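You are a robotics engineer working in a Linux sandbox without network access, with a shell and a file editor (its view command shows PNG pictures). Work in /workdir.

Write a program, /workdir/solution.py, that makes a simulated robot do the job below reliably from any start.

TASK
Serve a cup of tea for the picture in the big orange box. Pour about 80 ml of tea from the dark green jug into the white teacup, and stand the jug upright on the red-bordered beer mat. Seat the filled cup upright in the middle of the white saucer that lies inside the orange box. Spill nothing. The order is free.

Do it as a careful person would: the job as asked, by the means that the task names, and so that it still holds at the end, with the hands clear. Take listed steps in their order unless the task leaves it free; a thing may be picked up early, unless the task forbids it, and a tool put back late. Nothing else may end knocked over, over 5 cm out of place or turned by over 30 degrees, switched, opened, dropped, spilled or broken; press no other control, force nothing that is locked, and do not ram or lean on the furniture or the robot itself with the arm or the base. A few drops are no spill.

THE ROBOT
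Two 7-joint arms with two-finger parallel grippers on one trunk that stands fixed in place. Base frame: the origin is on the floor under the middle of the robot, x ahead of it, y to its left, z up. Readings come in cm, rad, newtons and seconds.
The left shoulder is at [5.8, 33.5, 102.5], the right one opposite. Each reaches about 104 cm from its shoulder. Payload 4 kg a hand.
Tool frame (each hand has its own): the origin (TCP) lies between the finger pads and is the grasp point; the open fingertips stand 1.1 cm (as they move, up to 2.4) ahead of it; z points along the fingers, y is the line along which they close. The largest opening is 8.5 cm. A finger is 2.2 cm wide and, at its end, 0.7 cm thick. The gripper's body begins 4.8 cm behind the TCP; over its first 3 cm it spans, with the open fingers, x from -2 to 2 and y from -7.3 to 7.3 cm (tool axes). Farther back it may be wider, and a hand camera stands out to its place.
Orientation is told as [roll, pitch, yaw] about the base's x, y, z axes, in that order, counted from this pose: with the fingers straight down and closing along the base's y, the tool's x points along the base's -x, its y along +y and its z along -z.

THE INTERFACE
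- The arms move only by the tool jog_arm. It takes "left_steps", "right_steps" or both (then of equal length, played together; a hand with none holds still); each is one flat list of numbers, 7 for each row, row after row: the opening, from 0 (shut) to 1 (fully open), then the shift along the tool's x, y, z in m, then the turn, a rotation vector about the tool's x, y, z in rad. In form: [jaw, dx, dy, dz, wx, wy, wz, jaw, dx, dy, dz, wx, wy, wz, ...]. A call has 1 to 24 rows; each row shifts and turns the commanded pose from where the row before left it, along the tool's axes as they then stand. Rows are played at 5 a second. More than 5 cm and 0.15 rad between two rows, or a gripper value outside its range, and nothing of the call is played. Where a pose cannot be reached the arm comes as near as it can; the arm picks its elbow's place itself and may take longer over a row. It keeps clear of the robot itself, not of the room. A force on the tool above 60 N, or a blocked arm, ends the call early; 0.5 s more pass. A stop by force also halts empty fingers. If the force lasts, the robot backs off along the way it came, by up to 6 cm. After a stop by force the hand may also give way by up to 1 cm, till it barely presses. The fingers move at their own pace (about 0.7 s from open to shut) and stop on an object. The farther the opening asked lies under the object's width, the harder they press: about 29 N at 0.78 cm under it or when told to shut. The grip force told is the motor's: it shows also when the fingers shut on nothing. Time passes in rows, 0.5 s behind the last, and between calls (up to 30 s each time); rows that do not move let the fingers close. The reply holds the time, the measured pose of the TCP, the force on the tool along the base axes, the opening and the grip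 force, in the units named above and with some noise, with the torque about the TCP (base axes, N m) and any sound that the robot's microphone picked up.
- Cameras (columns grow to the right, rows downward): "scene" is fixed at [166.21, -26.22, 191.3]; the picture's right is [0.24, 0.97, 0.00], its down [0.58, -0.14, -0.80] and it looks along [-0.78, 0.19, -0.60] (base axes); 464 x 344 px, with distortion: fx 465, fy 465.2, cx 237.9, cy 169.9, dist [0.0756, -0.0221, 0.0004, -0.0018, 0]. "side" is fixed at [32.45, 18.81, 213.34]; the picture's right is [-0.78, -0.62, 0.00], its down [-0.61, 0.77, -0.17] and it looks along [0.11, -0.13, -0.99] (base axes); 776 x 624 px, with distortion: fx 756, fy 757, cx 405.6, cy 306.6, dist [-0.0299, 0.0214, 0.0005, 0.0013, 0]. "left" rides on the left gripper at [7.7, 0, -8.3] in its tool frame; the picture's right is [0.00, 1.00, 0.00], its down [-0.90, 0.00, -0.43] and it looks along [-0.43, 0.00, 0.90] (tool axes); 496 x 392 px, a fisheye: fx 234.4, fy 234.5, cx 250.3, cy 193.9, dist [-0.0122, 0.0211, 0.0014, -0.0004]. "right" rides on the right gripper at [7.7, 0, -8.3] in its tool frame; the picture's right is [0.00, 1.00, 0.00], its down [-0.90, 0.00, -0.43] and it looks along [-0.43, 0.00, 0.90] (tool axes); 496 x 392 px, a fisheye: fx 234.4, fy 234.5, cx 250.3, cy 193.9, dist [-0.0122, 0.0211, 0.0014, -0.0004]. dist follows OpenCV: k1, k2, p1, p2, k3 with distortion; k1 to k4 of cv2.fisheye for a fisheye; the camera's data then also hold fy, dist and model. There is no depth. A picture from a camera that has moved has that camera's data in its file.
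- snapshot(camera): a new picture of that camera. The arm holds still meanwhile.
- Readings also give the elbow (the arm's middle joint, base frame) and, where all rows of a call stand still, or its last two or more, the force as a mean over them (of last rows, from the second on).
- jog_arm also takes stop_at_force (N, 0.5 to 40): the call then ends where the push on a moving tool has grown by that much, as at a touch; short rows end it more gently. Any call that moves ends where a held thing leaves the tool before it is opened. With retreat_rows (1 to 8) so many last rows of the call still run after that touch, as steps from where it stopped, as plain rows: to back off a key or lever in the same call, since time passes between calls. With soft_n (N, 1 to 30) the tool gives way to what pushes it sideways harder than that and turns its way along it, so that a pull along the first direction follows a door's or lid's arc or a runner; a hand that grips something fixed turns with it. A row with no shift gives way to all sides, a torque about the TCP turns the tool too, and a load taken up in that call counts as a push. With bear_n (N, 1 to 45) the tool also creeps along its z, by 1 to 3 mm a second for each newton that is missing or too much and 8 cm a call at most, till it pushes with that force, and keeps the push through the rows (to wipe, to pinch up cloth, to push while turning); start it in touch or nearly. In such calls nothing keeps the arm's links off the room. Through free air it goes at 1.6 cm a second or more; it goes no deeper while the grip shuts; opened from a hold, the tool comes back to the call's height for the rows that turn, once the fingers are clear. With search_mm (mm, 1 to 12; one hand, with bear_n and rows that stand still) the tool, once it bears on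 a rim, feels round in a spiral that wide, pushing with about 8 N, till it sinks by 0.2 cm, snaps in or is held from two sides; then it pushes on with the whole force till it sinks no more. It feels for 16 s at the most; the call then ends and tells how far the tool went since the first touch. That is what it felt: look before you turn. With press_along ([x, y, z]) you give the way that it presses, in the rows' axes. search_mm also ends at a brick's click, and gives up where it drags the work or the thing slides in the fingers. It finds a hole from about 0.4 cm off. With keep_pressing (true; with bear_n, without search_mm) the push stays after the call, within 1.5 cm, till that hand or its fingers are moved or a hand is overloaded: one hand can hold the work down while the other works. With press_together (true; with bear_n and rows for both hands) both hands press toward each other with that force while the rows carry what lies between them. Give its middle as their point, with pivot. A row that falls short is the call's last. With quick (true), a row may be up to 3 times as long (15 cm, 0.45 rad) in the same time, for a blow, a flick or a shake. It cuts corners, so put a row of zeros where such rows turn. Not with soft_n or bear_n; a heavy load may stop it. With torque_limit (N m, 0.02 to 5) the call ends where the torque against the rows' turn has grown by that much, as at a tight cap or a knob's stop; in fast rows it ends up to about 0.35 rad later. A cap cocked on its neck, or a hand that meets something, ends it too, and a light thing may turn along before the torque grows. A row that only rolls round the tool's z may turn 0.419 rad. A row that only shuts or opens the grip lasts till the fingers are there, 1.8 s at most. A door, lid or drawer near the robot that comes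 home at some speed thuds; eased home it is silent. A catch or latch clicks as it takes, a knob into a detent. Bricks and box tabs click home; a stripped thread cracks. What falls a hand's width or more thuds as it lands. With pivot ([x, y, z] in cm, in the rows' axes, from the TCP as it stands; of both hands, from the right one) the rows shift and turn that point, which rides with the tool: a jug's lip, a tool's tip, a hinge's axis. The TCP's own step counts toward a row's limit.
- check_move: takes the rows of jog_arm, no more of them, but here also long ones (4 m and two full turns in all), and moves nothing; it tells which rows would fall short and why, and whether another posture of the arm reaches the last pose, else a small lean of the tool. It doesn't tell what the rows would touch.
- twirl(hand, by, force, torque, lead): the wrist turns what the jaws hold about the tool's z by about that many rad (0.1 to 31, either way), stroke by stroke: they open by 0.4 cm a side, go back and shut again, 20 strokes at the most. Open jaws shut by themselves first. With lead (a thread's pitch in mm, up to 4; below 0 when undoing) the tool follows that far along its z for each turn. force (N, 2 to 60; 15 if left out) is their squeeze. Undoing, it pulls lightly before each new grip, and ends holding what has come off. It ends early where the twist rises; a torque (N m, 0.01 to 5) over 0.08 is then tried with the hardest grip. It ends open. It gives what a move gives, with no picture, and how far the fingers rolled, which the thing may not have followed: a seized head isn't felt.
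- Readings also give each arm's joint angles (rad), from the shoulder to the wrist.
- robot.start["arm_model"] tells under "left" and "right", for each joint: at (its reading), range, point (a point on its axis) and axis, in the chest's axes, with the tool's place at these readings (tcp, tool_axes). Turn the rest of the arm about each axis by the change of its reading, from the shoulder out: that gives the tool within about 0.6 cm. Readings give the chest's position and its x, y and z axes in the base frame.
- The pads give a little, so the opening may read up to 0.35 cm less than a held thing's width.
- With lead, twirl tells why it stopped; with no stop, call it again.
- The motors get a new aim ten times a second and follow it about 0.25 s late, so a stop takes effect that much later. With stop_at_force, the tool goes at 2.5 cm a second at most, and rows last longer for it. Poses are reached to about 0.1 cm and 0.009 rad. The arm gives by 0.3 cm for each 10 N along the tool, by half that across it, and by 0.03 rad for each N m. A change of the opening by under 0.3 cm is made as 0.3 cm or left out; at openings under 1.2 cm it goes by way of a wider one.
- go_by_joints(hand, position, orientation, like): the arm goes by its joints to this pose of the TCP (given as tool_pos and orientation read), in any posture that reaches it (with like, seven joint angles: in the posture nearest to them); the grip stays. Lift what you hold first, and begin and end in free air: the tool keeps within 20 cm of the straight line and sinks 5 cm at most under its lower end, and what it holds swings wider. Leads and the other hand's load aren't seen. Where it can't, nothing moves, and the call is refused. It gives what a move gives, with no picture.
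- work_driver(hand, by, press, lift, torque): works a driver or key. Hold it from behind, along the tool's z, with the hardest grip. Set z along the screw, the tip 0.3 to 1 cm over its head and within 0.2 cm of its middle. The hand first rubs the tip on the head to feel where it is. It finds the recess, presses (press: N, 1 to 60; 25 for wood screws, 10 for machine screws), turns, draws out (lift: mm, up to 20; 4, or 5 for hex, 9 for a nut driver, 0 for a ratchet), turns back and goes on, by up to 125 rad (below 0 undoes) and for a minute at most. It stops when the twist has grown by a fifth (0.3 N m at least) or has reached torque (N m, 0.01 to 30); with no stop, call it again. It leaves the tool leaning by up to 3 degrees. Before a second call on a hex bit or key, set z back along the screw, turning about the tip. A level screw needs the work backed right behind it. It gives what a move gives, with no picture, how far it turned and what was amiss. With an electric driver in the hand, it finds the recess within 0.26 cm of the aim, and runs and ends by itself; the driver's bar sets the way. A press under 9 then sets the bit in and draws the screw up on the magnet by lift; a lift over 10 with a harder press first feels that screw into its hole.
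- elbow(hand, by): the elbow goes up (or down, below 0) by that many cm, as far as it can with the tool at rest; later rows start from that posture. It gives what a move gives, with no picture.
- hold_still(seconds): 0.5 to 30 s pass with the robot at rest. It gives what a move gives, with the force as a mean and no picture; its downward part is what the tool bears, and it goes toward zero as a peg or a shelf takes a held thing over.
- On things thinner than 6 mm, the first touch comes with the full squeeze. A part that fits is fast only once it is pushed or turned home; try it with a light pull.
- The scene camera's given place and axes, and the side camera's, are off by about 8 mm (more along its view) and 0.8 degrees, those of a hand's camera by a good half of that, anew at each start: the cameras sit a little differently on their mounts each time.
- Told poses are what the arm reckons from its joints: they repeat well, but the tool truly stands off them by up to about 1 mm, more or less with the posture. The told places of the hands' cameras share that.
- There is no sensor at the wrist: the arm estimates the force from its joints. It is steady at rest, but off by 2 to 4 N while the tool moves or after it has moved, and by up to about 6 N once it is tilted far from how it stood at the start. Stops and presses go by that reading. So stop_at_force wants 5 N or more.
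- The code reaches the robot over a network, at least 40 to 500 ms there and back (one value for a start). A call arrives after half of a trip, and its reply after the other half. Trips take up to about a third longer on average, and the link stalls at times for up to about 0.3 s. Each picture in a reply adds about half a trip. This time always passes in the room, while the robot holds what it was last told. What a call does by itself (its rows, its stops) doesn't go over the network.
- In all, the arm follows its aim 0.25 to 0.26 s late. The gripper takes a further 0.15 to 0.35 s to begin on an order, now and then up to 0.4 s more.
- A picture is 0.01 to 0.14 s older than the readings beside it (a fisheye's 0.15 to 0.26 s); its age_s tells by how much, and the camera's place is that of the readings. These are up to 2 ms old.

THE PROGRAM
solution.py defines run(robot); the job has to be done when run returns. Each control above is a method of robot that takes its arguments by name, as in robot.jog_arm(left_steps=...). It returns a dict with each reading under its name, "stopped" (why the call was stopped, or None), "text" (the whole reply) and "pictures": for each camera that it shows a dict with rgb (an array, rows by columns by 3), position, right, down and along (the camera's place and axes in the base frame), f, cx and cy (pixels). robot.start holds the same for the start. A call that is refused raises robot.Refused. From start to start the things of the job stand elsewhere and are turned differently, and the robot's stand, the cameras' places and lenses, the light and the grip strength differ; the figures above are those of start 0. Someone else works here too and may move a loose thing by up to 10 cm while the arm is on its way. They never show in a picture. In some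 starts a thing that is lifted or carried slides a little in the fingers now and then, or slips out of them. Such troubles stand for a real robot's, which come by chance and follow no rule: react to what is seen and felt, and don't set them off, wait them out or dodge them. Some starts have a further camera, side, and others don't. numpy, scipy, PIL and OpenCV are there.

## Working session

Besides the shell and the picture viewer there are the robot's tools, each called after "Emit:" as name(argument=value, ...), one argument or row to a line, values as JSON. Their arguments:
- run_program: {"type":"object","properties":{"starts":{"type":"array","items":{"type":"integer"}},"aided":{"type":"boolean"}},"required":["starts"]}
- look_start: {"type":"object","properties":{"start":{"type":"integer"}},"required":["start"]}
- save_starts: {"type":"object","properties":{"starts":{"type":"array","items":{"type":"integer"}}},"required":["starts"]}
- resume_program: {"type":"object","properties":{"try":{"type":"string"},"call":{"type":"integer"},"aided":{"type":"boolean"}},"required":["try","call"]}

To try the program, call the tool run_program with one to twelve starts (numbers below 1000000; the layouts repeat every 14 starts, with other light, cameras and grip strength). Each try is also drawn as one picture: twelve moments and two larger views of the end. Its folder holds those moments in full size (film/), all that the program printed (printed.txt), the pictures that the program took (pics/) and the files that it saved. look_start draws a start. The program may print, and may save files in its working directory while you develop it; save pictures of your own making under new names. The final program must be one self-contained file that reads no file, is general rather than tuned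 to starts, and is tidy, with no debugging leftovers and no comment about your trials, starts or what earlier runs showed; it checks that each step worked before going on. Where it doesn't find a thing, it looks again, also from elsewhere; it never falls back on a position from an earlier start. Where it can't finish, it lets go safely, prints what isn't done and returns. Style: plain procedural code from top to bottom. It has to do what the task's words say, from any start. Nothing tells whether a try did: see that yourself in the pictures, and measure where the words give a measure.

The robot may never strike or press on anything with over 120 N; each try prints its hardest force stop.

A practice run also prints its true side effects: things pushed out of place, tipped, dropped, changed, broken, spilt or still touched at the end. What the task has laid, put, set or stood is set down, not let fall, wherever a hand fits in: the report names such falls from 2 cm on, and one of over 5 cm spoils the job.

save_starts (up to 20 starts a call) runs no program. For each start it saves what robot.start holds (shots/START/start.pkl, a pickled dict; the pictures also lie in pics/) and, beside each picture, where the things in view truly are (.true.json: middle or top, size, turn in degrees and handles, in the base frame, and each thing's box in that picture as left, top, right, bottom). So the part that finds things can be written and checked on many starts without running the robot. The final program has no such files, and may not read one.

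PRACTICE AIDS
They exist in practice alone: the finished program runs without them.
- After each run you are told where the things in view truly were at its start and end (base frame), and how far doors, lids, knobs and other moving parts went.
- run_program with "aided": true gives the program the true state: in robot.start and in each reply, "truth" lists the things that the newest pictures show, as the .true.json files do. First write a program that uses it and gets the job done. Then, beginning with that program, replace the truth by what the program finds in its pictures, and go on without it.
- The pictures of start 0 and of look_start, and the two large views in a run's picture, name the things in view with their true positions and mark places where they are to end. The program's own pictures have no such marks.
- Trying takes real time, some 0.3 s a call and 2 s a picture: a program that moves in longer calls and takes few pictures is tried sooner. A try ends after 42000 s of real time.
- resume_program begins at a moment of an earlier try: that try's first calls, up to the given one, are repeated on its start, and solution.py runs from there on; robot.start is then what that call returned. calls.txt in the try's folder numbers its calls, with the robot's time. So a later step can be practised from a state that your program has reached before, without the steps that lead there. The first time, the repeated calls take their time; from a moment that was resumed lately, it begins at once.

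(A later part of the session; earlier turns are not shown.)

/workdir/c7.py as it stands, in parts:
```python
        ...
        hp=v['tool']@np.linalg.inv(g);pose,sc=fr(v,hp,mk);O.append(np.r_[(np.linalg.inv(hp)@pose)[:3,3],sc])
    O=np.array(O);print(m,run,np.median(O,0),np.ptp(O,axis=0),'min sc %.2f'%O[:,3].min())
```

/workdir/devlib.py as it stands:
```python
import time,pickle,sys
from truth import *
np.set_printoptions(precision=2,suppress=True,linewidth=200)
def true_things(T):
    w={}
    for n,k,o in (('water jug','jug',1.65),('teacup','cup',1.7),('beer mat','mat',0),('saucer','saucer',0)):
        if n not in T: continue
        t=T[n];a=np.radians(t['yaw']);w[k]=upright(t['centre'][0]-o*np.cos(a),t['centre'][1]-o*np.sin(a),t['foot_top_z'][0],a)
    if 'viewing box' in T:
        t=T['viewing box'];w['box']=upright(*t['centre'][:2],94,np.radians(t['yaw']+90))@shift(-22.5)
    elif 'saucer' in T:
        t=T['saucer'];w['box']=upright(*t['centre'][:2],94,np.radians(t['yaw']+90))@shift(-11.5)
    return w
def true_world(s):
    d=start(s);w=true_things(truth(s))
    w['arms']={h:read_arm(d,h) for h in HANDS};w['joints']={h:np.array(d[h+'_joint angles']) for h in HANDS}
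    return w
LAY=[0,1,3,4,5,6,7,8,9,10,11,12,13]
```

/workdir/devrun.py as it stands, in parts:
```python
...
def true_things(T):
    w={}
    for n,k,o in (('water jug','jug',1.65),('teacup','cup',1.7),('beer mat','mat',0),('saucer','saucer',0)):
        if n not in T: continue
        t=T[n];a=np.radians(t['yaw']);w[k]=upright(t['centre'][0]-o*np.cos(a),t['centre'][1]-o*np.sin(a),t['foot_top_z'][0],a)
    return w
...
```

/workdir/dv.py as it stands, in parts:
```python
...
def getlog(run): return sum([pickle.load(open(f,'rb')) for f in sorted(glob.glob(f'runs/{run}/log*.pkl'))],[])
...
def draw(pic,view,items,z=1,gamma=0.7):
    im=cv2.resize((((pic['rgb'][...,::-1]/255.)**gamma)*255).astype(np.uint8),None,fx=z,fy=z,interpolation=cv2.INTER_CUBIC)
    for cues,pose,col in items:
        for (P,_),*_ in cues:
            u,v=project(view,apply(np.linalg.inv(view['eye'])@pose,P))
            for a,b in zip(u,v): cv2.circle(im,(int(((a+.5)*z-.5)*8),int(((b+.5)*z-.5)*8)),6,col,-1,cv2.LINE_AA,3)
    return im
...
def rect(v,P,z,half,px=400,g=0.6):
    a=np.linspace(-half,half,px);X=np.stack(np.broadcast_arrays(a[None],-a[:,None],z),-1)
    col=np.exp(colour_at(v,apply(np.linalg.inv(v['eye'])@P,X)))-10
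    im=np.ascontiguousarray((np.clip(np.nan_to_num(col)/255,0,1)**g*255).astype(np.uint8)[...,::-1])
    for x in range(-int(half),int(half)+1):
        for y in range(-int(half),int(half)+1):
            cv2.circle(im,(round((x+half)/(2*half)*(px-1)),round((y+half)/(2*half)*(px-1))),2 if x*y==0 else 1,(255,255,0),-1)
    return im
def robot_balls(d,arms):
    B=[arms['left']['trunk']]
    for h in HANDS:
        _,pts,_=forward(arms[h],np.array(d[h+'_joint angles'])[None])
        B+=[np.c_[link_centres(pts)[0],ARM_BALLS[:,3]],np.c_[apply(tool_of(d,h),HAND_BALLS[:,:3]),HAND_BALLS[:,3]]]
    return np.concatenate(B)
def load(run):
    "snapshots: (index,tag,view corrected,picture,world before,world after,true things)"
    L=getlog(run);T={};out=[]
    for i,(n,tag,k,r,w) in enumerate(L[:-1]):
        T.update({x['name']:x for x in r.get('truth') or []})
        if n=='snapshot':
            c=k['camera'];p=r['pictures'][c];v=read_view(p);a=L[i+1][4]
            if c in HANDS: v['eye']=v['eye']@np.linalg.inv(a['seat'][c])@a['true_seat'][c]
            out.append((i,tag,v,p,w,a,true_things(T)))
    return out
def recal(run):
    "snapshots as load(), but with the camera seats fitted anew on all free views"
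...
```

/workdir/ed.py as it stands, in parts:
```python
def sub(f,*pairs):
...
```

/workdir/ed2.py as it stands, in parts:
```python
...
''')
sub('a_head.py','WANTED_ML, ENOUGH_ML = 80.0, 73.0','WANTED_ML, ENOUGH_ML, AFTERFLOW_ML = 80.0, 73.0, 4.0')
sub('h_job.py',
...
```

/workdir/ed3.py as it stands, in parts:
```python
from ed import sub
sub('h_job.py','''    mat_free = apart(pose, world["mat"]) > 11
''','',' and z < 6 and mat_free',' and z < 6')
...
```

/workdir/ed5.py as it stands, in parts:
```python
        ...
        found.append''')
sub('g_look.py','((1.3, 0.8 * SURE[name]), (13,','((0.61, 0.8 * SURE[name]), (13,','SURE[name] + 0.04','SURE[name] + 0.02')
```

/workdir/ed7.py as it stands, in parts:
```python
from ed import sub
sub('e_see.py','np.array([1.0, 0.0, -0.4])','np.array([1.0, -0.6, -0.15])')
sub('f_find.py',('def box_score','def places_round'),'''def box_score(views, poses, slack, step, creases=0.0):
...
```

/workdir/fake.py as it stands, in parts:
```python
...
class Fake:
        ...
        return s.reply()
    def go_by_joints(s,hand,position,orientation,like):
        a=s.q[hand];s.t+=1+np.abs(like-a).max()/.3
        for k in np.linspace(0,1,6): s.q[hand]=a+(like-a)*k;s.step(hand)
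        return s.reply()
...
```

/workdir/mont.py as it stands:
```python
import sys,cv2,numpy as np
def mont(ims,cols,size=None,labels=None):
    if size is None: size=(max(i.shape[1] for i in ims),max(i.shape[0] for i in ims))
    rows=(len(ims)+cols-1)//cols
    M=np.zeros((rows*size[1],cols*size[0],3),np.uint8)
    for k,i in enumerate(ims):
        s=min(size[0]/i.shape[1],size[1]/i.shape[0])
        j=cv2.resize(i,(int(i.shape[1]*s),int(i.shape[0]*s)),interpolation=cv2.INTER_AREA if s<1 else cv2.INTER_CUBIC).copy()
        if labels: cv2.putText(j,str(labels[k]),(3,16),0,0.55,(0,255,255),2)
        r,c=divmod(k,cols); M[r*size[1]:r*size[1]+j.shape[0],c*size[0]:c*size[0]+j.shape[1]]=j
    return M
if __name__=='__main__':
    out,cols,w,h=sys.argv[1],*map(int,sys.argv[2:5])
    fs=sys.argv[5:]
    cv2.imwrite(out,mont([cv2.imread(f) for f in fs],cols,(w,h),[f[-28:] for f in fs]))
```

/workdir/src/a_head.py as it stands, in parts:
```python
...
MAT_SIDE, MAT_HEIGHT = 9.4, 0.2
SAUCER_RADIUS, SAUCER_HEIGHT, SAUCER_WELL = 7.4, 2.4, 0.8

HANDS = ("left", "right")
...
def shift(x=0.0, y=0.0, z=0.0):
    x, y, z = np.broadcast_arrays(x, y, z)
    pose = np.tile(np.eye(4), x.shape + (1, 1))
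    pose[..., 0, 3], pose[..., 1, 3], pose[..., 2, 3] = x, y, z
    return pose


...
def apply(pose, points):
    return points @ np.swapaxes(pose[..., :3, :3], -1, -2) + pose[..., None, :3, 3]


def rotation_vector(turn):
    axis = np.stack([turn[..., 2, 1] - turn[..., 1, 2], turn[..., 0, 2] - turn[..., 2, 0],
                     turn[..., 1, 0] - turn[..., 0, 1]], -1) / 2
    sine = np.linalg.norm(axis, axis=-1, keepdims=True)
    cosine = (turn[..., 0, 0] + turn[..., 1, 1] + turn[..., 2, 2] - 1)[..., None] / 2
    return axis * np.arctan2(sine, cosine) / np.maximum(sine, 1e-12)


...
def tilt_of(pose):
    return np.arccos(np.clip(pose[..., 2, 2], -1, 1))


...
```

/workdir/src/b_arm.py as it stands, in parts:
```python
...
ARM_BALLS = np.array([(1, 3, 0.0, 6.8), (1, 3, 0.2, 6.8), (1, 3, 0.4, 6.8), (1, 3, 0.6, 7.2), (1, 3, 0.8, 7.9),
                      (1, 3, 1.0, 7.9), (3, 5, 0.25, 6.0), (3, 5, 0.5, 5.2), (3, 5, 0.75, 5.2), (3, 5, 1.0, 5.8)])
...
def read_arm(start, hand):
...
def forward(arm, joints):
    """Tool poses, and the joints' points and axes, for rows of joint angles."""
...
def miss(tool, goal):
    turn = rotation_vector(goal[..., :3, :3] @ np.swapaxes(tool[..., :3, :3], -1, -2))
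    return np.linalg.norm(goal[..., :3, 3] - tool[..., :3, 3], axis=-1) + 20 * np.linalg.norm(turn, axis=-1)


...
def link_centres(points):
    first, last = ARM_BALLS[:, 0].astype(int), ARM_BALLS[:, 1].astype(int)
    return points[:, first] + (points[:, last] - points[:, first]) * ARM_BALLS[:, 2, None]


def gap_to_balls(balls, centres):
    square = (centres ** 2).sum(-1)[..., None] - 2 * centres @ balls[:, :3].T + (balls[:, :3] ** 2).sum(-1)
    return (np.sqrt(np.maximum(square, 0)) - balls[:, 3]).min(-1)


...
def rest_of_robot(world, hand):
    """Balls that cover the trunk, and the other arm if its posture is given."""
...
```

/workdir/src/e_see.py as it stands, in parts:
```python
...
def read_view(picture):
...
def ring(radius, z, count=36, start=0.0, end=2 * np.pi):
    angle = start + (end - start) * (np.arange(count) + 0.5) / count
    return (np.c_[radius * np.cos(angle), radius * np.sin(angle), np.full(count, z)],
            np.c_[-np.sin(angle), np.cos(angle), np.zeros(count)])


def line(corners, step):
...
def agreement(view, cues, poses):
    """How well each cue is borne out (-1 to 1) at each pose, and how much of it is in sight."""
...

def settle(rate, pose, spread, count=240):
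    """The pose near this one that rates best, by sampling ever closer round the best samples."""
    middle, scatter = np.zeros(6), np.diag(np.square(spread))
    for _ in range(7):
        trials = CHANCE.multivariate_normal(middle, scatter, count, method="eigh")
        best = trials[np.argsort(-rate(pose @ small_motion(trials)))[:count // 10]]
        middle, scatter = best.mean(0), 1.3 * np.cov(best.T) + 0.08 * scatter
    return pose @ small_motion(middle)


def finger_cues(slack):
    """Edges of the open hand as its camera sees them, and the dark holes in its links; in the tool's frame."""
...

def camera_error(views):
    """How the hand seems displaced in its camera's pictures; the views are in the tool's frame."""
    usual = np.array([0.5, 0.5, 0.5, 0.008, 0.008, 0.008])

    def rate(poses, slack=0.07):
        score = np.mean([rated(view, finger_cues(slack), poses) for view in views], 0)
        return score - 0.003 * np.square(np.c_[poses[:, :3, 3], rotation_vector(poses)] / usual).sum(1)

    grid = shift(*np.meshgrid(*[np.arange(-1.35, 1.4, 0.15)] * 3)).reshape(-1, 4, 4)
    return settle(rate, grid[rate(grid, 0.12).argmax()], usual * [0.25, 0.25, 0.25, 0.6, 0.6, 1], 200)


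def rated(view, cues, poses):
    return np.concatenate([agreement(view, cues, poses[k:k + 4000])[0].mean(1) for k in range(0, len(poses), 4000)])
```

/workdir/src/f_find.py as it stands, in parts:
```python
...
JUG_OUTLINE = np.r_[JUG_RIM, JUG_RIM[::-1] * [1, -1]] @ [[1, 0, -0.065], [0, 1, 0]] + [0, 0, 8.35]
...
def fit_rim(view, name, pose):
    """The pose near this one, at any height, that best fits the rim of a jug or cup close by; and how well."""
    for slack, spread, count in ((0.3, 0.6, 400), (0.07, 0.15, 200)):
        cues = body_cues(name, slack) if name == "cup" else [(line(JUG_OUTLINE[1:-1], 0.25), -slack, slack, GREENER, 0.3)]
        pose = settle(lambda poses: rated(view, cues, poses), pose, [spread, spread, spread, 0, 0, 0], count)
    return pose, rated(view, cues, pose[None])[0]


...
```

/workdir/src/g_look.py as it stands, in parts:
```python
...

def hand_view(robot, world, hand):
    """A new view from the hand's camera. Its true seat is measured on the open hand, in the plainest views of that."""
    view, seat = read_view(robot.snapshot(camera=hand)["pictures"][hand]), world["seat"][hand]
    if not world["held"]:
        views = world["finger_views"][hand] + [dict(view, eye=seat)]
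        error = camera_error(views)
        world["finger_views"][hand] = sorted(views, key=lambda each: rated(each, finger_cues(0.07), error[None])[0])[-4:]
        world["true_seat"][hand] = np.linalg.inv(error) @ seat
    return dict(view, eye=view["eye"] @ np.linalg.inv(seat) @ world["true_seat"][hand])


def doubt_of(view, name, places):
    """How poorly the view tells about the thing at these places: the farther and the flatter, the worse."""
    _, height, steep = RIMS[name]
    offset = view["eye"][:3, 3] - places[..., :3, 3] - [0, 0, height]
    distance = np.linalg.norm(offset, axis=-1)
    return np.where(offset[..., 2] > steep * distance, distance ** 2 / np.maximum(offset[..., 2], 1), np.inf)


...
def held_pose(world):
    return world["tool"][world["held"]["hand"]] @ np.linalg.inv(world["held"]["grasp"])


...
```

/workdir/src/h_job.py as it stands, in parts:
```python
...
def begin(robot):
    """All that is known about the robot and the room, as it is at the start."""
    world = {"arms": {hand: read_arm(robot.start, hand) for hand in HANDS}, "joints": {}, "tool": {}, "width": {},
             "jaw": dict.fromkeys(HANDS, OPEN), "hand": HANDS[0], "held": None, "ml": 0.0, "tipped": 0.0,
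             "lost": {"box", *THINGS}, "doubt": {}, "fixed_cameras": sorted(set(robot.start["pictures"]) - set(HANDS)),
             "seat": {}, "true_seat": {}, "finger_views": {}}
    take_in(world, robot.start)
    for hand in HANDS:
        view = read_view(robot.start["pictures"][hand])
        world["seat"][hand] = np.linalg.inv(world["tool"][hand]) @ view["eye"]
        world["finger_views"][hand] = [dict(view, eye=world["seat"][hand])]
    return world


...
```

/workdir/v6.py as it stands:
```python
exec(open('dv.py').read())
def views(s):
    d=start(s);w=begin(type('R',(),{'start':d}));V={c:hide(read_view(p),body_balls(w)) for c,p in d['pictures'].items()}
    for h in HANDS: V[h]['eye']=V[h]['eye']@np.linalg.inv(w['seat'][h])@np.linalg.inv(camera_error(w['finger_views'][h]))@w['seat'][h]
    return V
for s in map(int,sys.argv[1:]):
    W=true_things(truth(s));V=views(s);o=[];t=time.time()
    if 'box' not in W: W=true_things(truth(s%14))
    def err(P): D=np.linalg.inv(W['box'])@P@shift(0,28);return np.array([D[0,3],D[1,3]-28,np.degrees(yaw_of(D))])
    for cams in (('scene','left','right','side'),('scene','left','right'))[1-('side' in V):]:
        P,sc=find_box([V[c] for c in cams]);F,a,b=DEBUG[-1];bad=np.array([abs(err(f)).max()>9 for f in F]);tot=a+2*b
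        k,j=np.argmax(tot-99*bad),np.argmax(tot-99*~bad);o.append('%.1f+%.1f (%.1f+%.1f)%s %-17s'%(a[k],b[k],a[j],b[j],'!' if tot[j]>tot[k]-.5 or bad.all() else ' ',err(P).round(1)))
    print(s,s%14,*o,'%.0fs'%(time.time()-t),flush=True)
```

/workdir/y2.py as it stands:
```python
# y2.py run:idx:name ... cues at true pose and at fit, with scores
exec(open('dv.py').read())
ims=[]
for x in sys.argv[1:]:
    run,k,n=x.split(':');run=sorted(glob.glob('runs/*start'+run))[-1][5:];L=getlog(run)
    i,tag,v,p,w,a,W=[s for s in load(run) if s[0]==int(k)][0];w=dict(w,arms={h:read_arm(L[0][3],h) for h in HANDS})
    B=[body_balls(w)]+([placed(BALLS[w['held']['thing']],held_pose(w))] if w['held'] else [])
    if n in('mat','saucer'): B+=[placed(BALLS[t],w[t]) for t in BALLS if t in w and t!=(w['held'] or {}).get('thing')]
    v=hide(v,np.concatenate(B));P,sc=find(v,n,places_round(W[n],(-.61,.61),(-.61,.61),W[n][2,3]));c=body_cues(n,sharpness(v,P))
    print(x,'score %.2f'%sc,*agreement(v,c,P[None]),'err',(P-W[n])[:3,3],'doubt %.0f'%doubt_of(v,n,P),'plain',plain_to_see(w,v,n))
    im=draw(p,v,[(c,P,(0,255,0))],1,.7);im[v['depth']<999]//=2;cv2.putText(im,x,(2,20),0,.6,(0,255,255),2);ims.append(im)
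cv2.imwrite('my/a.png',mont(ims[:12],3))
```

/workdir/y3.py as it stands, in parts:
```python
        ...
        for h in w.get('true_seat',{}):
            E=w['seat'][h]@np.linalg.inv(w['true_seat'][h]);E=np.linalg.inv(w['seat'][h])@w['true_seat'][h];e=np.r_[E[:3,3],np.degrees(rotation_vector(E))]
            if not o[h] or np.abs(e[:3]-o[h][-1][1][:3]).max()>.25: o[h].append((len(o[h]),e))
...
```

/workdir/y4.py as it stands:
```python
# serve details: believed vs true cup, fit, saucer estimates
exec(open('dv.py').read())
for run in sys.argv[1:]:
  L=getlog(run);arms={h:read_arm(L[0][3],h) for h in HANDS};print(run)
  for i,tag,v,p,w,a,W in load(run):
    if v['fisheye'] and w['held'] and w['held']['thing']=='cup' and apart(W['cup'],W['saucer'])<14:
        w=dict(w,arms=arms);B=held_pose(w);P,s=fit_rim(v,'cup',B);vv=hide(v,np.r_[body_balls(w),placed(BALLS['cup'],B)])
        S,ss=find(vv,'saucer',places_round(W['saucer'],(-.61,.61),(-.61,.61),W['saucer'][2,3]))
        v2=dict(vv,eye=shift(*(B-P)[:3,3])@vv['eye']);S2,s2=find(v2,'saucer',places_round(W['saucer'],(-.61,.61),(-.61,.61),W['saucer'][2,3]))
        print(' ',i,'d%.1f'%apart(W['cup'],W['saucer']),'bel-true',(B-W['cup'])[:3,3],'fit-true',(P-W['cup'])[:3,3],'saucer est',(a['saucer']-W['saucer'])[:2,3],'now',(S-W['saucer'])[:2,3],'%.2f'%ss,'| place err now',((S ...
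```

```bash
cd /workdir && export OMP_NUM_THREADS=1; cat > /tmp/e.py <<'E'
from ed import sub
sub('e_see.py',('def camera_error','def rated'),'''def camera_error(view):
    """How the hand seems displaced in its camera's picture; the view is in the tool's frame."""
    usual = np.array([0.5, 0.5, 0.5, 0.008, 0.008, 0.008])

    def rate(poses, slack=0.07):
        unusual = np.square(np.c_[poses[:, :3, 3], rotation_vector(poses)] / usual).sum(1)
        return rated(view, finger_cues(slack), poses) - 0.003 * unusual

    grid = shift(*np.meshgrid(*[np.arange(-1.65, 1.7, 0.15)] * 3)).reshape(-1, 4, 4)
    return settle(rate, grid[rate(grid, 0.12).argmax()], usual * [0.25, 0.25, 0.25, 0.6, 0.6, 1], 200)


''',('def rated',None),'',
'def settle(','''def rated(view, cues, poses):
    return np.concatenate([agreement(view, cues, poses[k:k + 4000])[0].mean(1) for k in range(0, len(poses), 4000)])


def settle(''')
sub('g_look.py',('def hand_view','def doubt_of'),'''def hand_view(robot, world, hand):
    """A new view from the hand's camera, from where that truly sits."""
    view = read_view(robot.snapshot(camera=hand)["pictures"][hand])
    return dict(view, eye=view["eye"] @ np.linalg.inv(world["seat"][hand]) @ world["true_seat"][hand])


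''')
sub('h_job.py',', "finger_views": {}}','}',
'''        world["seat"][hand] = np.linalg.inv(world["tool"][hand]) @ view["eye"]
        world["finger_views"][hand] = [dict(view, eye=world["seat"][hand])]''','''        world["seat"][hand] = seat = np.linalg.inv(world["tool"][hand]) @ view["eye"]
        world["true_seat"][hand] = np.linalg.inv(camera_error(dict(view, eye=seat))) @ seat''')
sub('a_head.py','7.4, 2.4, 0.8','7.4, 2.4, 0.5')
s=open('dv.py').read()
s=s[:s.index('def load(run)')]+'''def load(run):
    "snapshots: (index,tag,view corrected anew,picture,world before,world after,true things)"
    L=getlog(run);T={};out=[];w0=begin(type('R',(),{'start':L[0][3]}))
    for i,(n,tag,k,r,w) in enumerate(L[:-1]):
        T.update({x['name']:x for x in r.get('truth') or []})
        if n=='snapshot':
            c=k['camera'];p=r['pictures'][c];v=read_view(p);a=L[i+1][4];v['cam']=c;v['fresh']=set(true_things({x['name']:x for x in r.get('truth') or []}))
            if c in HANDS: v['eye']=v['eye']@np.linalg.inv(w0['seat'][c])@w0['true_seat'][c]
            out.append((i,tag,v,p,dict(w,arms=w0['arms']),dict(a,arms=w0['arms']),true_things(T)))
    return out
'''
open('dv.py','w').write(s)
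s=open('v6.py').read().replace("np.linalg.inv(camera_error(w['finger_views'][h]))@w['seat'][h]","w['true_seat'][h]");open('v6.py','w').write(s)
E
python /tmp/e.py; python y4.py 020_start215 020_start211 020_start214 020_start210 020_start213 020_start218 020_start223 020_start220| awk '/^020/{print;n=0;next} {n++; if(n<2)print}'; cat r1.py; cat s1.py
```

```text
020_start215
  176 d8.6 bel-true [-0.09 -0.19  0.28] fit-true [-0.04  0.01  0.17] saucer est [-0.66  0.65] now [-0.28  0.2 ] 0.56 | place err now [-0.19  0.39] rel [-0.11  0.15] 0.57
020_start211
  235 d13.8 bel-true [ 0.09 -0.07  0.15] fit-true [0.19 0.12 0.54] saucer est [-0.06  0.31] now [0.04 0.17] 0.37 | place err now [-0.05  0.25] rel [-0.48  0.44] 0.34
020_start214
  183 d11.8 bel-true [ 0.12 -0.03  0.16] fit-true [ 0.16 -0.06 -0.08] saucer est [0.09 0.33] now [0.11 0.03] 0.56 | place err now [-0.02  0.06] rel [-0.03 -0.12] 0.56
020_start210
  264 d8.4 bel-true [-0.09  0.01  0.06] fit-true [-0.07  0.06 -0.24] saucer est [-0.37  0.28] now [-0.12  0.2 ] 0.52 | place err now [-0.03  0.19] rel [ 0.14 -0.09] 0.54
020_start213
  174 d7.8 bel-true [-0.09 -0.22 -0.03] fit-true [-0.13 -0.12  0.08] saucer est [ 0.01 -0.09] now [-0.14 -0.07] 0.58 | place err now [-0.05  0.15] rel [-0.08 -0.04] 0.56
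020_start218
  151 d6.9 bel-true [-0.11 -0.14 -0.07] fit-true [-0.13 -0.01 -0.11] saucer est [-0.3  0.1] now [-0.15  0.1 ] 0.50 | place err now [-0.04  0.23] rel [-0.   0.1] 0.50
020_start223
  390 d8.0 bel-true [ 0.06 -0.05  0.2 ] fit-true [ 0.06 -0.06  0.17] saucer est [ 0.31 -0.08] now [-0.05  0.02] 0.48 | place err now [-0.12  0.07] rel [-0.1   0.07] 0.48
020_start220
  278 d7.2 bel-true [ 0.34 -0.24  0.91] fit-true [ 0.22 -0.28  0.6 ] saucer est [ 0.43 -0.4 ] now [ 0.21 -0.15] 0.28 | place err now [-0.13  0.09] rel [ 0.06 -0.05] 0.27
# replay note_things on logs: r1.py RUNS
exec(open('dv.py').read())
for run in sys.argv[1:]:
    M={};prev=None;E={n:[] for n in THINGS};arms={h:read_arm(getlog(run)[0][3],h) for h in HANDS};t0=time.time();S=load(run)
    for i,tag,v,p,w,a,W in S:
        if 'box' not in w or 'fisheye'!=p.get('model'): continue
        u=dict(w,arms=arms);u.update(M);u.setdefault('doubt',{})
        if prev is not None:
            u['lost']=set(M['lost'])|(w['lost']-prev['lost'])
            hp=(prev['held'] or {}).get('thing')
            if hp and not w['held']: u[hp]=w[hp];u['doubt'][hp]=np.inf;u['lost'].add(hp)
        b={n:u.get(n) for n in THINGS};l0=set(u['lost']);note_things(u,v);held=(w['held'] or {}).get('thing')
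        for n in THINGS:
            if n==held or n not in W: continue
            if n in u and u[n] is not b[n]:
                e=apart(u[n],W[n]);y=abs(np.degrees(wrap(yaw_of(u[n])-yaw_of(W[n])))) if n in BALLS else 0;E[n].append(e)
                if e>.9 or y>12: print('  ',i,tag,n,'err %.1f yaw %.0f doubt %.0f'%(e,y,u['doubt'][n]))
            if n in u['lost'] and (n not in l0 or n not in a['lost'] and n in w['lost']): print('  ',i,tag,n,'LOST' if n not in l0 else 'not found','doubt %.0f'%doubt_of(v,n,W[n]))
        M={k:u[k] for k in (*THINGS,'lost','doubt') if k in u};prev=a
    print(run,{n:(len(e),float(np.round(np.median(e),2))) for n,e in E.items() if e},'%.1f s/look'%((time.time()-t0)/len(S)),flush=True)
# true and false scores -> my/s1_RUN.pkl
exec(open('dv.py').read())
for run in sys.argv[1:]:
    R=[];last=None
    for i,tag,v,p,w,a,W in recal(run):
        if last is not None and miss(last,v['eye'])<2: continue
        last=v['eye'];held=(w['held'] or {}).get('thing');w['box']=a['box']
        balls=np.r_[body_balls(w),placed(BALLS[held],held_pose(w))] if held else body_balls(w)
        v1=hide(v,balls);v2=hide(v,np.concatenate([balls]+[placed(BALLS[o],W[o]) for o in BALLS if o in W and o!=held]))
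        for n in THINGS:
            if n==held or n not in W: continue
            u=v1 if n in BALLS else v2;t=W[n];d=np.linalg.norm(t[:3,3]-v['eye'][:3,3]);r=dict(run=run,i=i,tag=tag,n=n,d=d,held=held,up=(v['eye']-t)[2,3]/d)
            r['seen']=agreement(u,body_cues(n,.35),t[None])[1].min()*in_sight(w,u,t[None],62)[0]
            if r['seen']>.3:
                pose,r['sc'],r['ts']=find(u,n,places_round(shift(*t[:3,3]),(-1.3,1.3),(-1.3,1.3),t[2,3]));r['err']=apart(pose,t);r['yaw']=np.degrees(wrap(yaw_of(pose)-yaw_of(t)))
            P=places_round(shift(*t[:3,3]),(-13,13),(-13,13),t[2,3]);P=P[in_sight(w,u,P,62)&(apart(P,t)>4)]
            if len(P):
                pose,sc,_=find(u,n,P)
                if apart(pose,t)>2.5: r['false']=sc;r['fseen']=agreement(u,body_cues(n,.35),pose[None])[1].min();r['fd']=apart(pose,t)
            R.append(r)
    pickle.dump(R,open(f'my/s1_{run}.pkl','wb'))
```

```bash
cd /workdir && export OMP_NUM_THREADS=1; cat > w1.py <<'E'
# slides: true pose of held thing relative to belief, widths
exec(open('dv.py').read())
for run in sys.argv[1:]:
    L=getlog(run);o=[];last=None;t=0;t0=0
    for i,(n,tag,k,r,w) in enumerate(L[:-1]):
        t=r.get('time_s',t)
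        if not w or not w['held']:
            if o: print(run[9:],' '.join(o),'end@%d %.0fs'%(i,t-t0));o=[];last=None
            continue
        h=w['held'];nm={'jug':'water jug','cup':'teacup'}[h['thing']];T=[x for x in r.get('truth') or [] if x['name']==nm]
        if n=='snapshot' and T and 'pour' not in tag:
            B=held_pose(w);P=true_things({nm:T[0]})[h['thing']];d=np.r_[(np.linalg.inv(B)@P)[:3,3],T[0]['tilt'],w['width'][h['hand']]]
            if last is None: t0=t;o.append('%s@%d w%.2f'%(h['thing'],i,d[4]));last=d
            elif (np.abs(d-last)>[.3,.3,.2,3,.06]).any(): o.append('| %d +%.0fs [%.1f %.1f %.1f] t%d w%.2f'%(i,t-t0,*d));last=d
E
python w1.py $(ls runs | grep ^020) | grep '|' | cut -c1-250;  python y2.py 210:102:mat 210:108:mat 210:112:mat 210:121:mat 210:137:mat 210:124:mat
```

```text
211 jug@51 w6.59 | 56 +6s [0.0 -0.0 -0.1] t1 w6.53 | 62 +13s [0.0 0.1 -0.5] t1 w6.40 end@66 22s
211 cup@202 w8.06 | 231 +30s [-0.1 0.1 -0.1] t3 w7.94 end@241 47s
215 jug@104 w6.36 | 109 +5s [0.1 0.0 -0.5] t1 w6.32 end@123 25s
215 cup@146 w8.09 | 154 +8s [-0.4 0.0 -0.2] t1 w8.00 | 169 +23s [-0.2 -0.1 0.0] t2 w7.96 | 175 +28s [-0.2 -0.1 -0.3] t3 w7.92 end@182 40s
220 jug@104 w6.61 | 112 +9s [0.0 0.1 -0.6] t0 w6.53 end@126 28s
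220 jug@139 w6.53 | 144 +6s [0.2 0.1 -1.6] t1 w6.15 end@148 13s
220 jug@163 w6.44 | 196 +54s [0.1 0.1 -0.6] t1 w6.32 end@200 62s
220 cup@242 w7.92 | 253 +11s [-0.2 0.0 -0.3] t2 w7.92 | 265 +22s [-0.4 0.0 -1.0] t5 w7.92 | 268 +25s [-0.4 -0.0 -0.4] t5 w7.92 | 277 +35s [-0.4 0.1 -0.9] t6 w7.92 | 280 +38s [-0.6 0.1 -0.7] t4 w7.95 end@284 48s
223 cup@212 w8.08 | 232 +17s [-0.1 -0.1 -0.4] t1 w8.08 | 235 +20s [-0.1 -0.1 0.0] t1 w8.08 end@247 44s
223 jug@268 w6.60 | 270 +3s [-0.1 0.0 -1.5] t0 w6.32 end@274 8s
223 jug@327 w6.44 | 335 +8s [0.4 0.0 -0.5] t1 w6.36 end@345 21s
223 cup@357 w8.12 | 368 +11s [-0.1 -0.2 -0.4] t1 w8.08 | 371 +14s [-0.0 -0.1 -0.2] t3 w8.04 end@396 39s
210:102:mat score 0.25 [[0.12 0.7 ]] [[1.   0.94]] err [-0.25  0.46  0.  ] doubt 42 plain False
210:108:mat score 0.29 [[0.22 0.49]] [[1. 1.]] err [-0.34  0.66  0.  ] doubt 68 plain False
210:112:mat score 0.36 [[0.25 0.68]] [[1. 1.]] err [-0.29  0.21  0.  ] doubt 42 plain True
210:121:mat score 0.28 [[0.18 0.57]] [[1. 1.]] err [-0.46  0.54  0.  ] doubt 72 plain False
210:137:mat score 0.24 [[0.09 0.7 ]] [[1. 1.]] err [-0.26  0.48  0.  ] doubt 42 plain False
210:124:mat score 0.39 [[0.29 0.71]] [[1. 1.]] err [-0.18  0.37 -0.  ] doubt 64 plain False
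```

View /workdir/my/a.png

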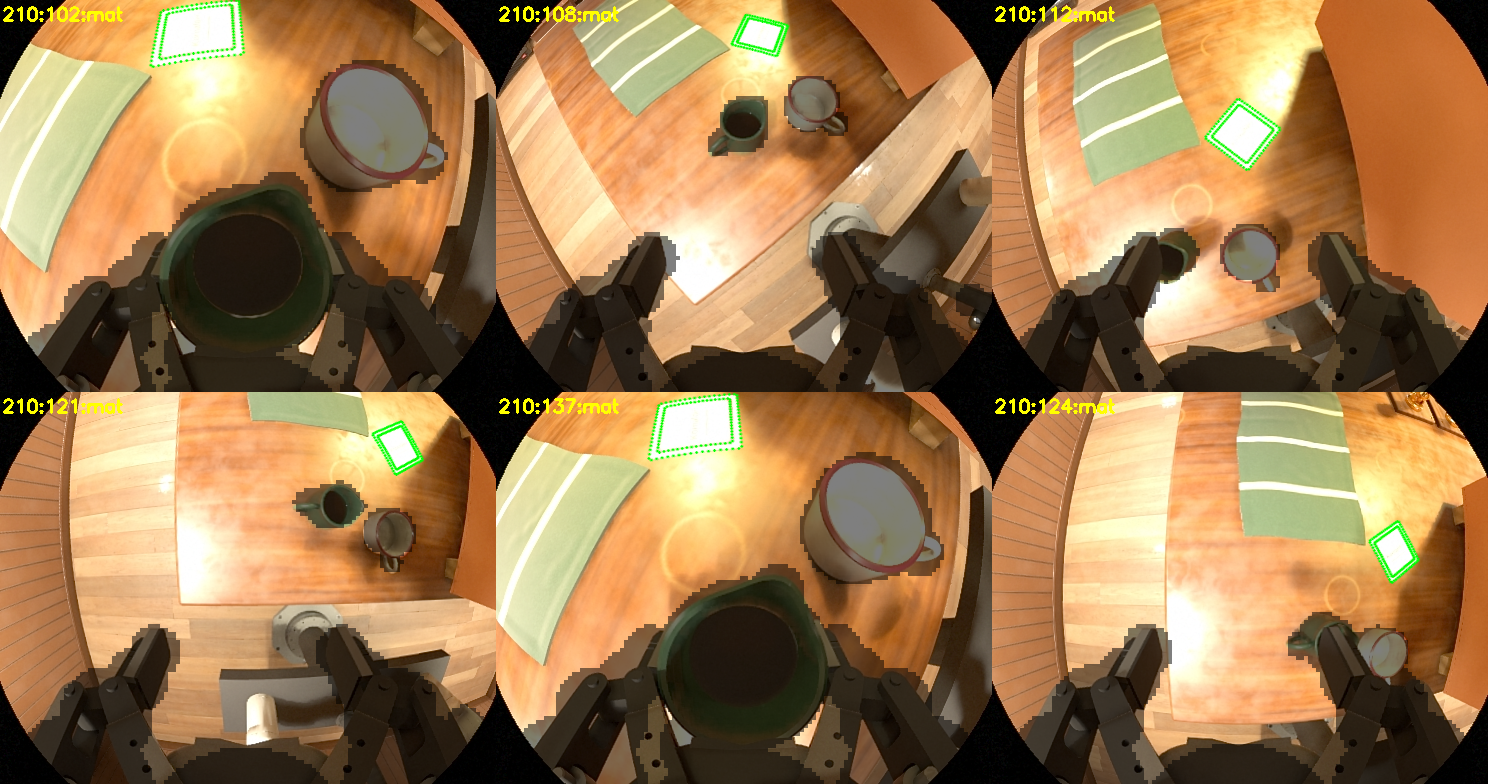

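```bash
cd /workdir && export OMP_NUM_THREADS=1; cat > w2.py <<'E'
exec(open('dv.py').read())
for run in sys.argv[1:]:
    L=getlog(run);t=0;t0=0
    for i,(n,tag,k,r,w) in enumerate(L[:-1]):
        t=r.get('time_s',t)
        if 'set_jaw' in tag and 'pick' in tag: t0=t
        if w and w['held'] and L[i+1][1].startswith('let_go') and not tag.startswith('let_go'):
            h=w['held'];nm={'jug':'water jug','cup':'teacup'}[h['thing']];T=[x for x in r.get('truth') or [] if x['name']==nm];B=held_pose(w)
            top=apply(B,np.array([[0,0,4.3]]))[0]
            print(run[9:],i,tag,h['thing'],'after %.0fs'%(t-t0),'w %.2f->%.2f'%(h['width'],w['width'][h['hand']]),'lean %.0f'%np.degrees(np.arccos(-h['grasp'][2,2])),'tilt bel %.0f'%np.degrees(tilt_of(B)),*(('true',T[0]['tilt'],'foot-bel %.1f'%(T[0]['foot_top_z'][0]-B[2,3]),'z',T[0]['foot_top_z'][0]) if T else ()),'ml %.0f'%w['ml'])
E
python w2.py $(ls runs | grep ^020); python - <<'E'
exec(open('/workdir/dv.py').read())
ims=[]
for run,ks in (('020_start210',(102,112,121,124)),('020_start220',(18,)),('020_start217',(18,))):
    for i,tag,v,p,w,a,W in load(run):
        if i in ks: ims.append(rect(v,W['mat'],.2,6.5,300,1.0))
cv2.imwrite('my/a.png',mont(ims,6))
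E
```

```text
210 102 carry/look_round jug after 26s w 6.53->6.53 lean 33 tilt bel 0 true 0 foot-bel -0.1 z 95.4 ml 0
210 137 carry/look_round jug after 2s w 6.48->6.48 lean 33 tilt bel 0 true 0 foot-bel -0.2 z 95.4 ml 0
211 63 carry/look_round jug after 13s w 6.59->6.40 lean 27 tilt bel 0 true 1 foot-bel -0.5 z 95.0 ml 0
211 87 carry/look_round jug after 2s w 6.59->6.59 lean 12 tilt bel 0 true 0 foot-bel -0.1 z 95.4 ml 0
211 110 carry/look_round jug after 6s w 6.59->6.59 lean 12 tilt bel 0 true 1 foot-bel -0.2 z 95.3 ml 0
215 87 pour jug after 72s w 6.40->6.28 lean 38 tilt bel 0 true 2 foot-bel -0.7 z 94.8 ml 82
216 234 pour jug after 3823s w 6.60->6.48 lean 33 tilt bel 0 true 8 foot-bel -1.1 z 94.3 ml 75
220 81 pour jug after 64s w 6.55->6.44 lean 27 tilt bel 62 true 61 foot-bel -3.5 z 98.6 ml 0
220 145 carry/look_round jug after 6s w 6.53->6.15 lean 38 tilt bel 0 true 1 foot-bel -1.6 z 94.0 ml 0
220 197 carry/look_round jug after 54s w 6.44->6.32 lean 38 tilt bel 0 true 1 foot-bel -0.6 z 94.9 ml 74
221 238 pour jug after 3687s w 6.40->6.33 lean 33 tilt bel 62 true 51 foot-bel -3.6 z 98.5 ml 71
223 146 pour jug after 87s w 6.64->6.44 lean 27 tilt bel 0 true 1 foot-bel -0.7 z 94.8 ml 74
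223 237 carry/swing cup after 23s w 8.08->8.08 lean 44 tilt bel 0 true 1 foot-bel -4.8 z 118.9 ml 74
223 271 carry/look_round jug after 3s w 6.60->6.32 lean 33 tilt bel 0 true 0 foot-bel -1.5 z 94.2 ml 74
```

View /workdir/my/a.png

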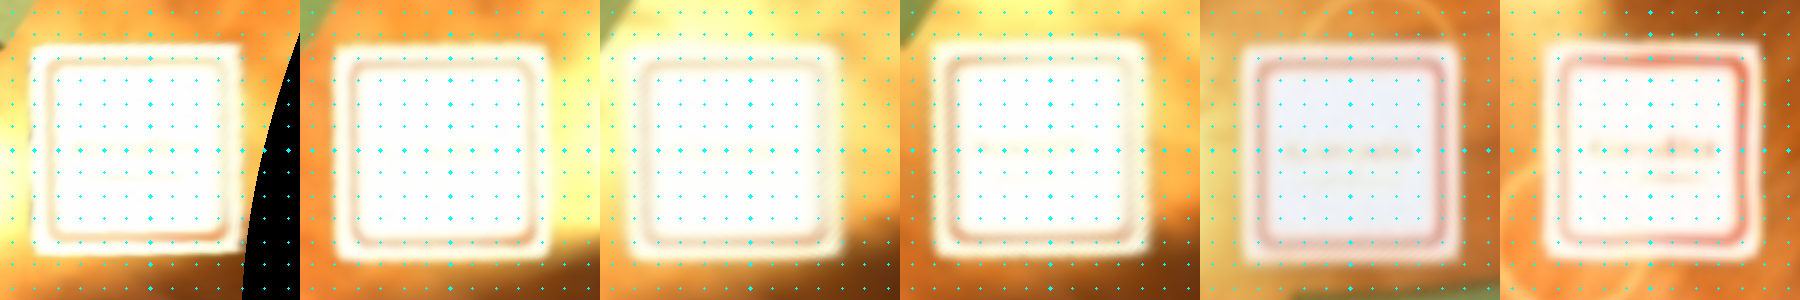

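```bash
cd /workdir && export OMP_NUM_THREADS=1; cat > w3.py <<'E'
exec(open('dv.py').read())
ims=[]
for run in sys.argv[1:]:
    o={}
    for i,tag,v,p,w,a,W in load(run):
        h=w['held']
        if h and v['fisheye'] and 'pour' not in tag and h['thing'] in v['fresh']:
            B=held_pose(w);P,s=fit_rim(v,h['thing'],B);e=(np.linalg.inv(W[h['thing']])@P)[:3,3];o.setdefault((h['thing'],round(np.degrees(np.arccos(-h['grasp'][2,2]))),round(np.degrees(np.arctan2(h['grasp'][1,2],h['grasp'][0,2])))),[]).append(np.r_[e,s])
            if np.abs(e).max()>.9 and len(ims)<6:
                c=[(line(JUG_OUTLINE[1:-1],.25),)] if h['thing']=='jug' else [(ring(3.9,6.05),)];im=draw(p,v,[(c,P,(0,255,0)),(c,W[h['thing']],(255,0,0))],1,.6);cv2.putText(im,'%s %d'%(run[9:],i),(2,20),0,.6,(0,255,255),2);ims.append(im)
    for k,x in o.items(): x=np.array(x);print(run[9:],k,len(x),'med',np.median(x,0),'maxdev',np.abs(x-np.median(x,0)).max(0)[:3],'min sc %.2f'%x[:,3].min())
    L=getlog(run)
    for i,(n,tag,k,r,w) in enumerate(L[:-1]):
        if n=='go_by_joints':
            h=k['hand'];q=np.array(r[h+'_joint angles']);d=q-k['like'];e=np.linalg.norm(forward(read_arm(L[0][3],h),np.array([k['like']]))[1][0,3]-r[h+'_elbow'])
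            if e>3 : print('   POSTURE',i,tag,'elbow off %.1f'%e,'from',w['joints'][h],'like',np.array(k['like']),'diff',d)
if ims: cv2.imwrite('my/a.png',mont(ims,3))
E
(python w3.py 020_start210 020_start211 020_start213 020_start214 020_start215 020_start218 > /tmp/f0.txt 2>&1 & sed 's#my/a.png#my/b.png#' w3.py > /tmp/w3.py; python /tmp/w3.py 020_start217 020_start220 020_start223 > /tmp/f1.txt 2>&1; wait); cat /tmp/f0.txt /tmp/f1.txt | cut -c1-250
```

```text
210 ('jug', 12, 150) 5 med [-0.08  0.09  0.17  0.38] maxdev [0.03 0.03 0.08] min sc 0.37
210 ('jug', 33, -156) 21 med [ 0.05 -0.03  0.23  0.42] maxdev [0.24 0.14 0.87] min sc 0.32
210 ('cup', 44, -165) 11 med [ 0.06 -0.01 -0.07  0.58] maxdev [0.08 0.11 0.18] min sc 0.51
   POSTURE 41 pick/travel/swing elbow off 3.7 from [ 0.99 -0.34 -0.12  1.07  0.81  0.91 -1.28] like [ 1.27 -0.76  0.23  0.44  1.34  1.34 -1.36] diff [-0.13  0.02  0.36  0.02 -0.47 -0.11  0.06]
211 ('jug', 27, -156) 13 med [-0.14 -0.07 -0.44  0.32] maxdev [0.36 0.25 1.61] min sc 0.24
211 ('jug', 12, -150) 5 med [-0.01 -0.26  0.41  0.2 ] maxdev [1.38 0.19 0.55] min sc 0.11
211 ('cup', 44, 60) 13 med [0.23 0.04 0.15 0.54] maxdev [0.09 0.13 0.39] min sc 0.46
213 ('jug', 27, -156) 15 med [ 0.05 -0.09  0.25  0.49] maxdev [0.09 0.12 0.12] min sc 0.45
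213 ('cup', 44, 165) 10 med [ 0.17 -0.05  0.1   0.65] maxdev [0.12 0.09 0.11] min sc 0.59
214 ('jug', 33, -156) 6 med [ 0.09 -0.18 -0.15  0.41] maxdev [0.23 0.07 0.32] min sc 0.37
214 ('jug', 38, 156) 12 med [-0.09 -0.02 -0.24  0.37] maxdev [0.15 0.22 0.55] min sc 0.35
214 ('cup', 44, 0) 13 med [0.1  0.05 0.06 0.57] maxdev [0.1  0.08 0.14] min sc 0.48
215 ('jug', 38, -156) 6 med [ 0.04 -0.09  0.03  0.44] maxdev [0.09 0.07 0.31] min sc 0.38
215 ('jug', 38, -168) 6 med [0.03 0.06 0.36 0.48] maxdev [0.1  0.13 0.1 ] min sc 0.36
215 ('cup', 44, 165) 12 med [ 0.13 -0.03  0.14  0.62] maxdev [0.14 0.15 0.13] min sc 0.54
215 ('cup', 44, -180) 3 med [ 0.11 -0.03 -0.07  0.57] maxdev [0.06 0.04 0.04] min sc 0.57
   POSTURE 215 pick/travel/swing elbow off 4.9 from [ 0.46 -0.4   1.25  1.97 -0.55  0.98  1.43] like [ 0.61 -0.03  1.59  1.95 -0.83  1.19  1.56] diff [ 0.06 -0.12 -0.06  0.    0.12 -0.11 -0.12]
218 ('jug', 38, 180) 8 med [ 0.14 -0.06  0.27  0.41] maxdev [0.12 0.2  0.6 ] min sc 0.36
218 ('cup', 44, -165) 13 med [ 0.07 -0.03 -0.04  0.62] maxdev [0.07 0.11 0.12] min sc 0.55
217 ('jug', 33, -156) 10 med [ 0.08 -0.05  0.27  0.44] maxdev [0.11 0.12 0.16] min sc 0.40
217 ('jug', 27, -156) 2 med [ 0.2  -0.07  0.11  0.34] maxdev [0.05 0.08 0.02] min sc 0.32
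217 ('cup', 44, 60) 13 med [ 0.05 -0.    0.06  0.6 ] maxdev [0.13 0.08 0.08] min sc 0.52
   POSTURE 8 survey/look_at/take_turn/park/travel/swing elbow off 27.8 from [ 0.31 -0.11 -0.58  1.13 -0.14  1.38  1.9 ] like [ 0.28 -0.73  0.    0.99  0.27  1.48  2.08] diff [-1.2   0.28  0.76  0.02 -1.59  0.49  0.79]
220 ('jug', 27, -156) 9 med [-0.01 -0.04  0.18  0.4 ] maxdev [0.31 0.19 1.93] min sc 0.32
220 ('jug', 12, -150) 7 med [-0.03 -0.09  0.18  0.34] maxdev [0.05 0.07 0.08] min sc 0.33
220 ('jug', 38, -156) 10 med [ 0.01 -0.06 -0.22  0.41] maxdev [0.17 0.12 0.71] min sc 0.38
220 ('jug', 30, -45) 7 med [ 0.16 -0.06  0.29  0.32] maxdev [0.23 0.16 0.48] min sc 0.28
220 ('cup', 58, 0) 14 med [ 0.19 -0.09  0.25  0.6 ] maxdev [0.19 0.08 0.36] min sc 0.46
223 ('cup', 44, -15) 5 med [ 0.05 -0.    0.15  0.65] maxdev [0.06 0.08 0.06] min sc 0.61
223 ('jug', 27, 180) 11 med [ 0.06 -0.02  0.26  0.5 ] maxdev [0.11 0.1  0.08] min sc 0.42
223 ('jug', 38, 180) 11 med [-0.04 -0.05 -0.28  0.39] maxdev [0.28 0.21 0.52] min sc 0.13
223 ('cup', 44, 60) 22 med [ 0.04 -0.    0.14  0.59] maxdev [0.12 0.1  0.24] min sc 0.49
223 ('jug', 33, 180) 8 med [ 0.09 -0.05  0.19  0.4 ] maxdev [0.15 0.14 0.55] min sc 0.23
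   POSTURE 237 carry/swing elbow off 5.5 from [-0.45 -1.03  0.18  1.58  0.11  1.8   0.13] like [-0.54 -1.04  0.52  1.69  0.11  1.7   0.54] diff [-0.13  0.07  0.08  0.   -0.09 -0.01  0.17]
   POSTURE 401 survey/look_at/travel/swing elbow off 3.0 from [-0.62 -0.9   1.54  1.33 -0.1   1.89  1.9 ] like [-0.31 -0.88  1.19  0.84  0.5   1.67  2.4 ] diff [-0.03  0.07  0.17  0.   -0.18 -0.03  0.09]
```

```bash
cd /workdir && export OMP_NUM_THREADS=1; cat > w4.py <<'E'
exec(open('dv.py').read())
R=[]
for run in sorted(glob.glob('runs/0[12]*')):
    if run[5:8]<'016': continue
    L=getlog(run[5:])
    if not L or len(L[0])<5: continue
    arms={h:read_arm(L[0][3],h) for h in HANDS}
    for i,(n,tag,k,r,w) in enumerate(L[:-1]):
        if n=='go_by_joints':
            h=k['hand'];q=np.array(r[h+'_joint angles']);like=np.array(k['like']);T,P,_=forward(arms[h],np.array([like,q,w['joints'][h]]));e=np.linalg.norm(P[0,3]-P[1,3])
            ww=dict(w,arms=arms);rob=rest_of_robot(ww,h);g=lambda P,B:(gap_to_balls(B,link_centres(P[None])[0,1:])-ARM_BALLS[1:,3]).min()
            path=forward(arms[h],w['joints'][h]+np.linspace(0,1,11)[:,None]*(like-w['joints'][h]))[0][:,:3,3];sink=min(path[0,2],path[-1,2])-path[:,2].min()
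            R.append((e,run[9:],i,h[0],like,q-like,P[0,3]*[1,1 if h=='left' else -1,1],g(P[0],rob[:9]),g(P[0],rob[9:]),sink,miss(T[1],T[0]),np.minimum(like-arms[h]['low'],arms[h]['high']-like).min(),r['time_s']))
R.sort(key=lambda r:-r[0]);print(len(R),np.percentile([r[0] for r in R],[50,75,90,97]))
for r in R[:14]: print('%.1f'%r[0],*r[1:6],r[6].round(),'trunk %.0f other %.0f sink %.1f miss %.1f lim %.2f'%r[7:12])
print('near trunk',sorted((round(r[7]),round(r[0],1)) for r in R)[:25]);print('sink',sorted(((round(r[9],1),round(r[0],1)) for r in R),reverse=True)[:10])
E
python w4.py | sed 's/np.float64//g' | cut -c1-330
```

```text
1297 [0.25 0.45 0.78 1.16]
27.8 start217 8 r [ 0.28 -0.73  0.    0.99  0.27  1.48  2.08] [-1.2   0.28  0.76  0.02 -1.59  0.49  0.79] [-21.  41. 134.] trunk 24 other 55 sink 0.0 miss 0.1 lim 0.56
5.4 start223 237 r [-0.54 -1.04  0.52  1.69  0.11  1.7   0.54] [-0.13  0.07  0.08  0.   -0.09 -0.01  0.17] [-25.  15. 124.] trunk 9 other 39 sink 0.0 miss 0.2 lim 0.34
5.0 start215 215 r [ 0.61 -0.03  1.59  1.95 -0.83  1.19  1.56] [ 0.06 -0.12 -0.06  0.    0.12 -0.11 -0.12] [  6.  34. 145.] trunk 17 other 46 sink 0.0 miss 0.1 lim 0.58
3.6 start210 41 l [ 1.27 -0.76  0.23  0.44  1.34  1.34 -1.36] [-0.13  0.02  0.36  0.02 -0.47 -0.11  0.06] [ -2.  61. 133.] trunk 29 other 56 sink 0.0 miss 0.2 lim 0.24
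3.0 start223 401 r [-0.31 -0.88  1.19  0.84  0.5   1.67  2.4 ] [-0.03  0.07  0.17  0.   -0.18 -0.03  0.09] [-25.  24. 130.] trunk 15 other 45 sink 0.0 miss 0.1 lim 0.37
2.7 start223 319 r [ 2.2   0.16  1.92  2.01  0.56  1.05 -1.53] [-0.09  0.06 -0.03  0.   -0.07 -0.04  0.08] [  3.  26. 144.] trunk 9 other 36 sink 0.0 miss 0.2 lim 0.52
2.3 start26 76 l [-2.07 -0.8   0.03  1.75 -0.28  1.81  0.57] [ 0.08 -0.   -0.01  0.    0.02 -0.02 -0.08] [ 20.   6. 132.] trunk 13 other 19 sink 0.0 miss 0.1 lim 0.23
2.3 start223 379 r [-0.36 -0.99  0.47  1.52  0.06  1.84  0.51] [-0.06  0.02  0.04  0.   -0.04 -0.    0.07] [-27.  21. 126.] trunk 14 other 44 sink 0.0 miss 0.1 lim 0.20
2.2 start11 11 l [ 1.91 -0.63  0.22  1.77  0.94  1.1  -0.81] [-0.09  0.01 -0.01  0.   -0.06 -0.06  0.05] [ 15.  56. 137.] trunk 16 other 41 sink 0.0 miss 0.1 lim 0.76
2.2 start211 32 r [ 0.24 -0.63  1.41  2.18 -0.51  1.54  2.25] [ 0.02 -0.05 -0.03 -0.    0.02 -0.03 -0.06] [-17.  40. 137.] trunk 23 other 53 sink 0.0 miss 0.1 lim 0.35
2.1 start26 78 l [-1.78 -0.53  0.23  1.73 -0.3   1.8   1.08] [ 0.1  -0.01  0.02  0.    0.03 -0.02 -0.07] [ 10.  12. 139.] trunk 5 other 22 sink 0.0 miss 0.1 lim 0.24
2.1 start4 160 r [-0.42 -1.02  1.38  1.03  0.25  0.77  1.24] [-0.01  0.05  0.1  -0.01 -0.17  0.01  0.1 ] [-27.  19. 125.] trunk 13 other 43 sink 0.0 miss 0.2 lim 0.83
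2.0 start26 21 l [ 0.29 -0.49  1.74  1.71 -0.02  1.62  2.03] [-0.01 -0.05 -0.07  0.    0.04 -0.   -0.06] [-12.  40. 140.] trunk 21 other 51 sink 0.0 miss 0.1 lim 0.42
1.8 start223 37 r [-0.37 -0.58  2.25  1.56 -0.91  1.61  2.01] [-0.04 -0.04 -0.09 -0.    0.04 -0.05 -0.03] [-16.  26. 138.] trunk 10 other 42 sink 0.0 miss 0.2 lim 0.43
near trunk [(4, (0.3)), (4, (0.4)), (4, (0.5)), (4, (0.7)), (4, (1.5)), (5, (0.2)), (5, (0.4)), (5, (0.5)), (5, (0.5)), (5, (0.6)), (5, (0.7)), (5, (2.1)), (6, (0.1)), (6, (0.1)), (6, (0.1)), (6, (0.1)), (6, (0.2)), (6, (0.2)), (6, (0.2)), (6, (0.2)), (6, (0.8)), (6, (1.8)), (7, (0.0)), (7, (0.1)), (7, (0.1))]
sink [((1.8), (0.1)), ((1.3), (1.6)), ((1.3), (0.1)), ((1.0), (1.0)), ((0.9), (0.5)), ((0.8), (0.2)), ((0.8), (0.2)), ((0.6), (0.5)), ((0.6), (0.3)), ((0.6), (0.0))]
```

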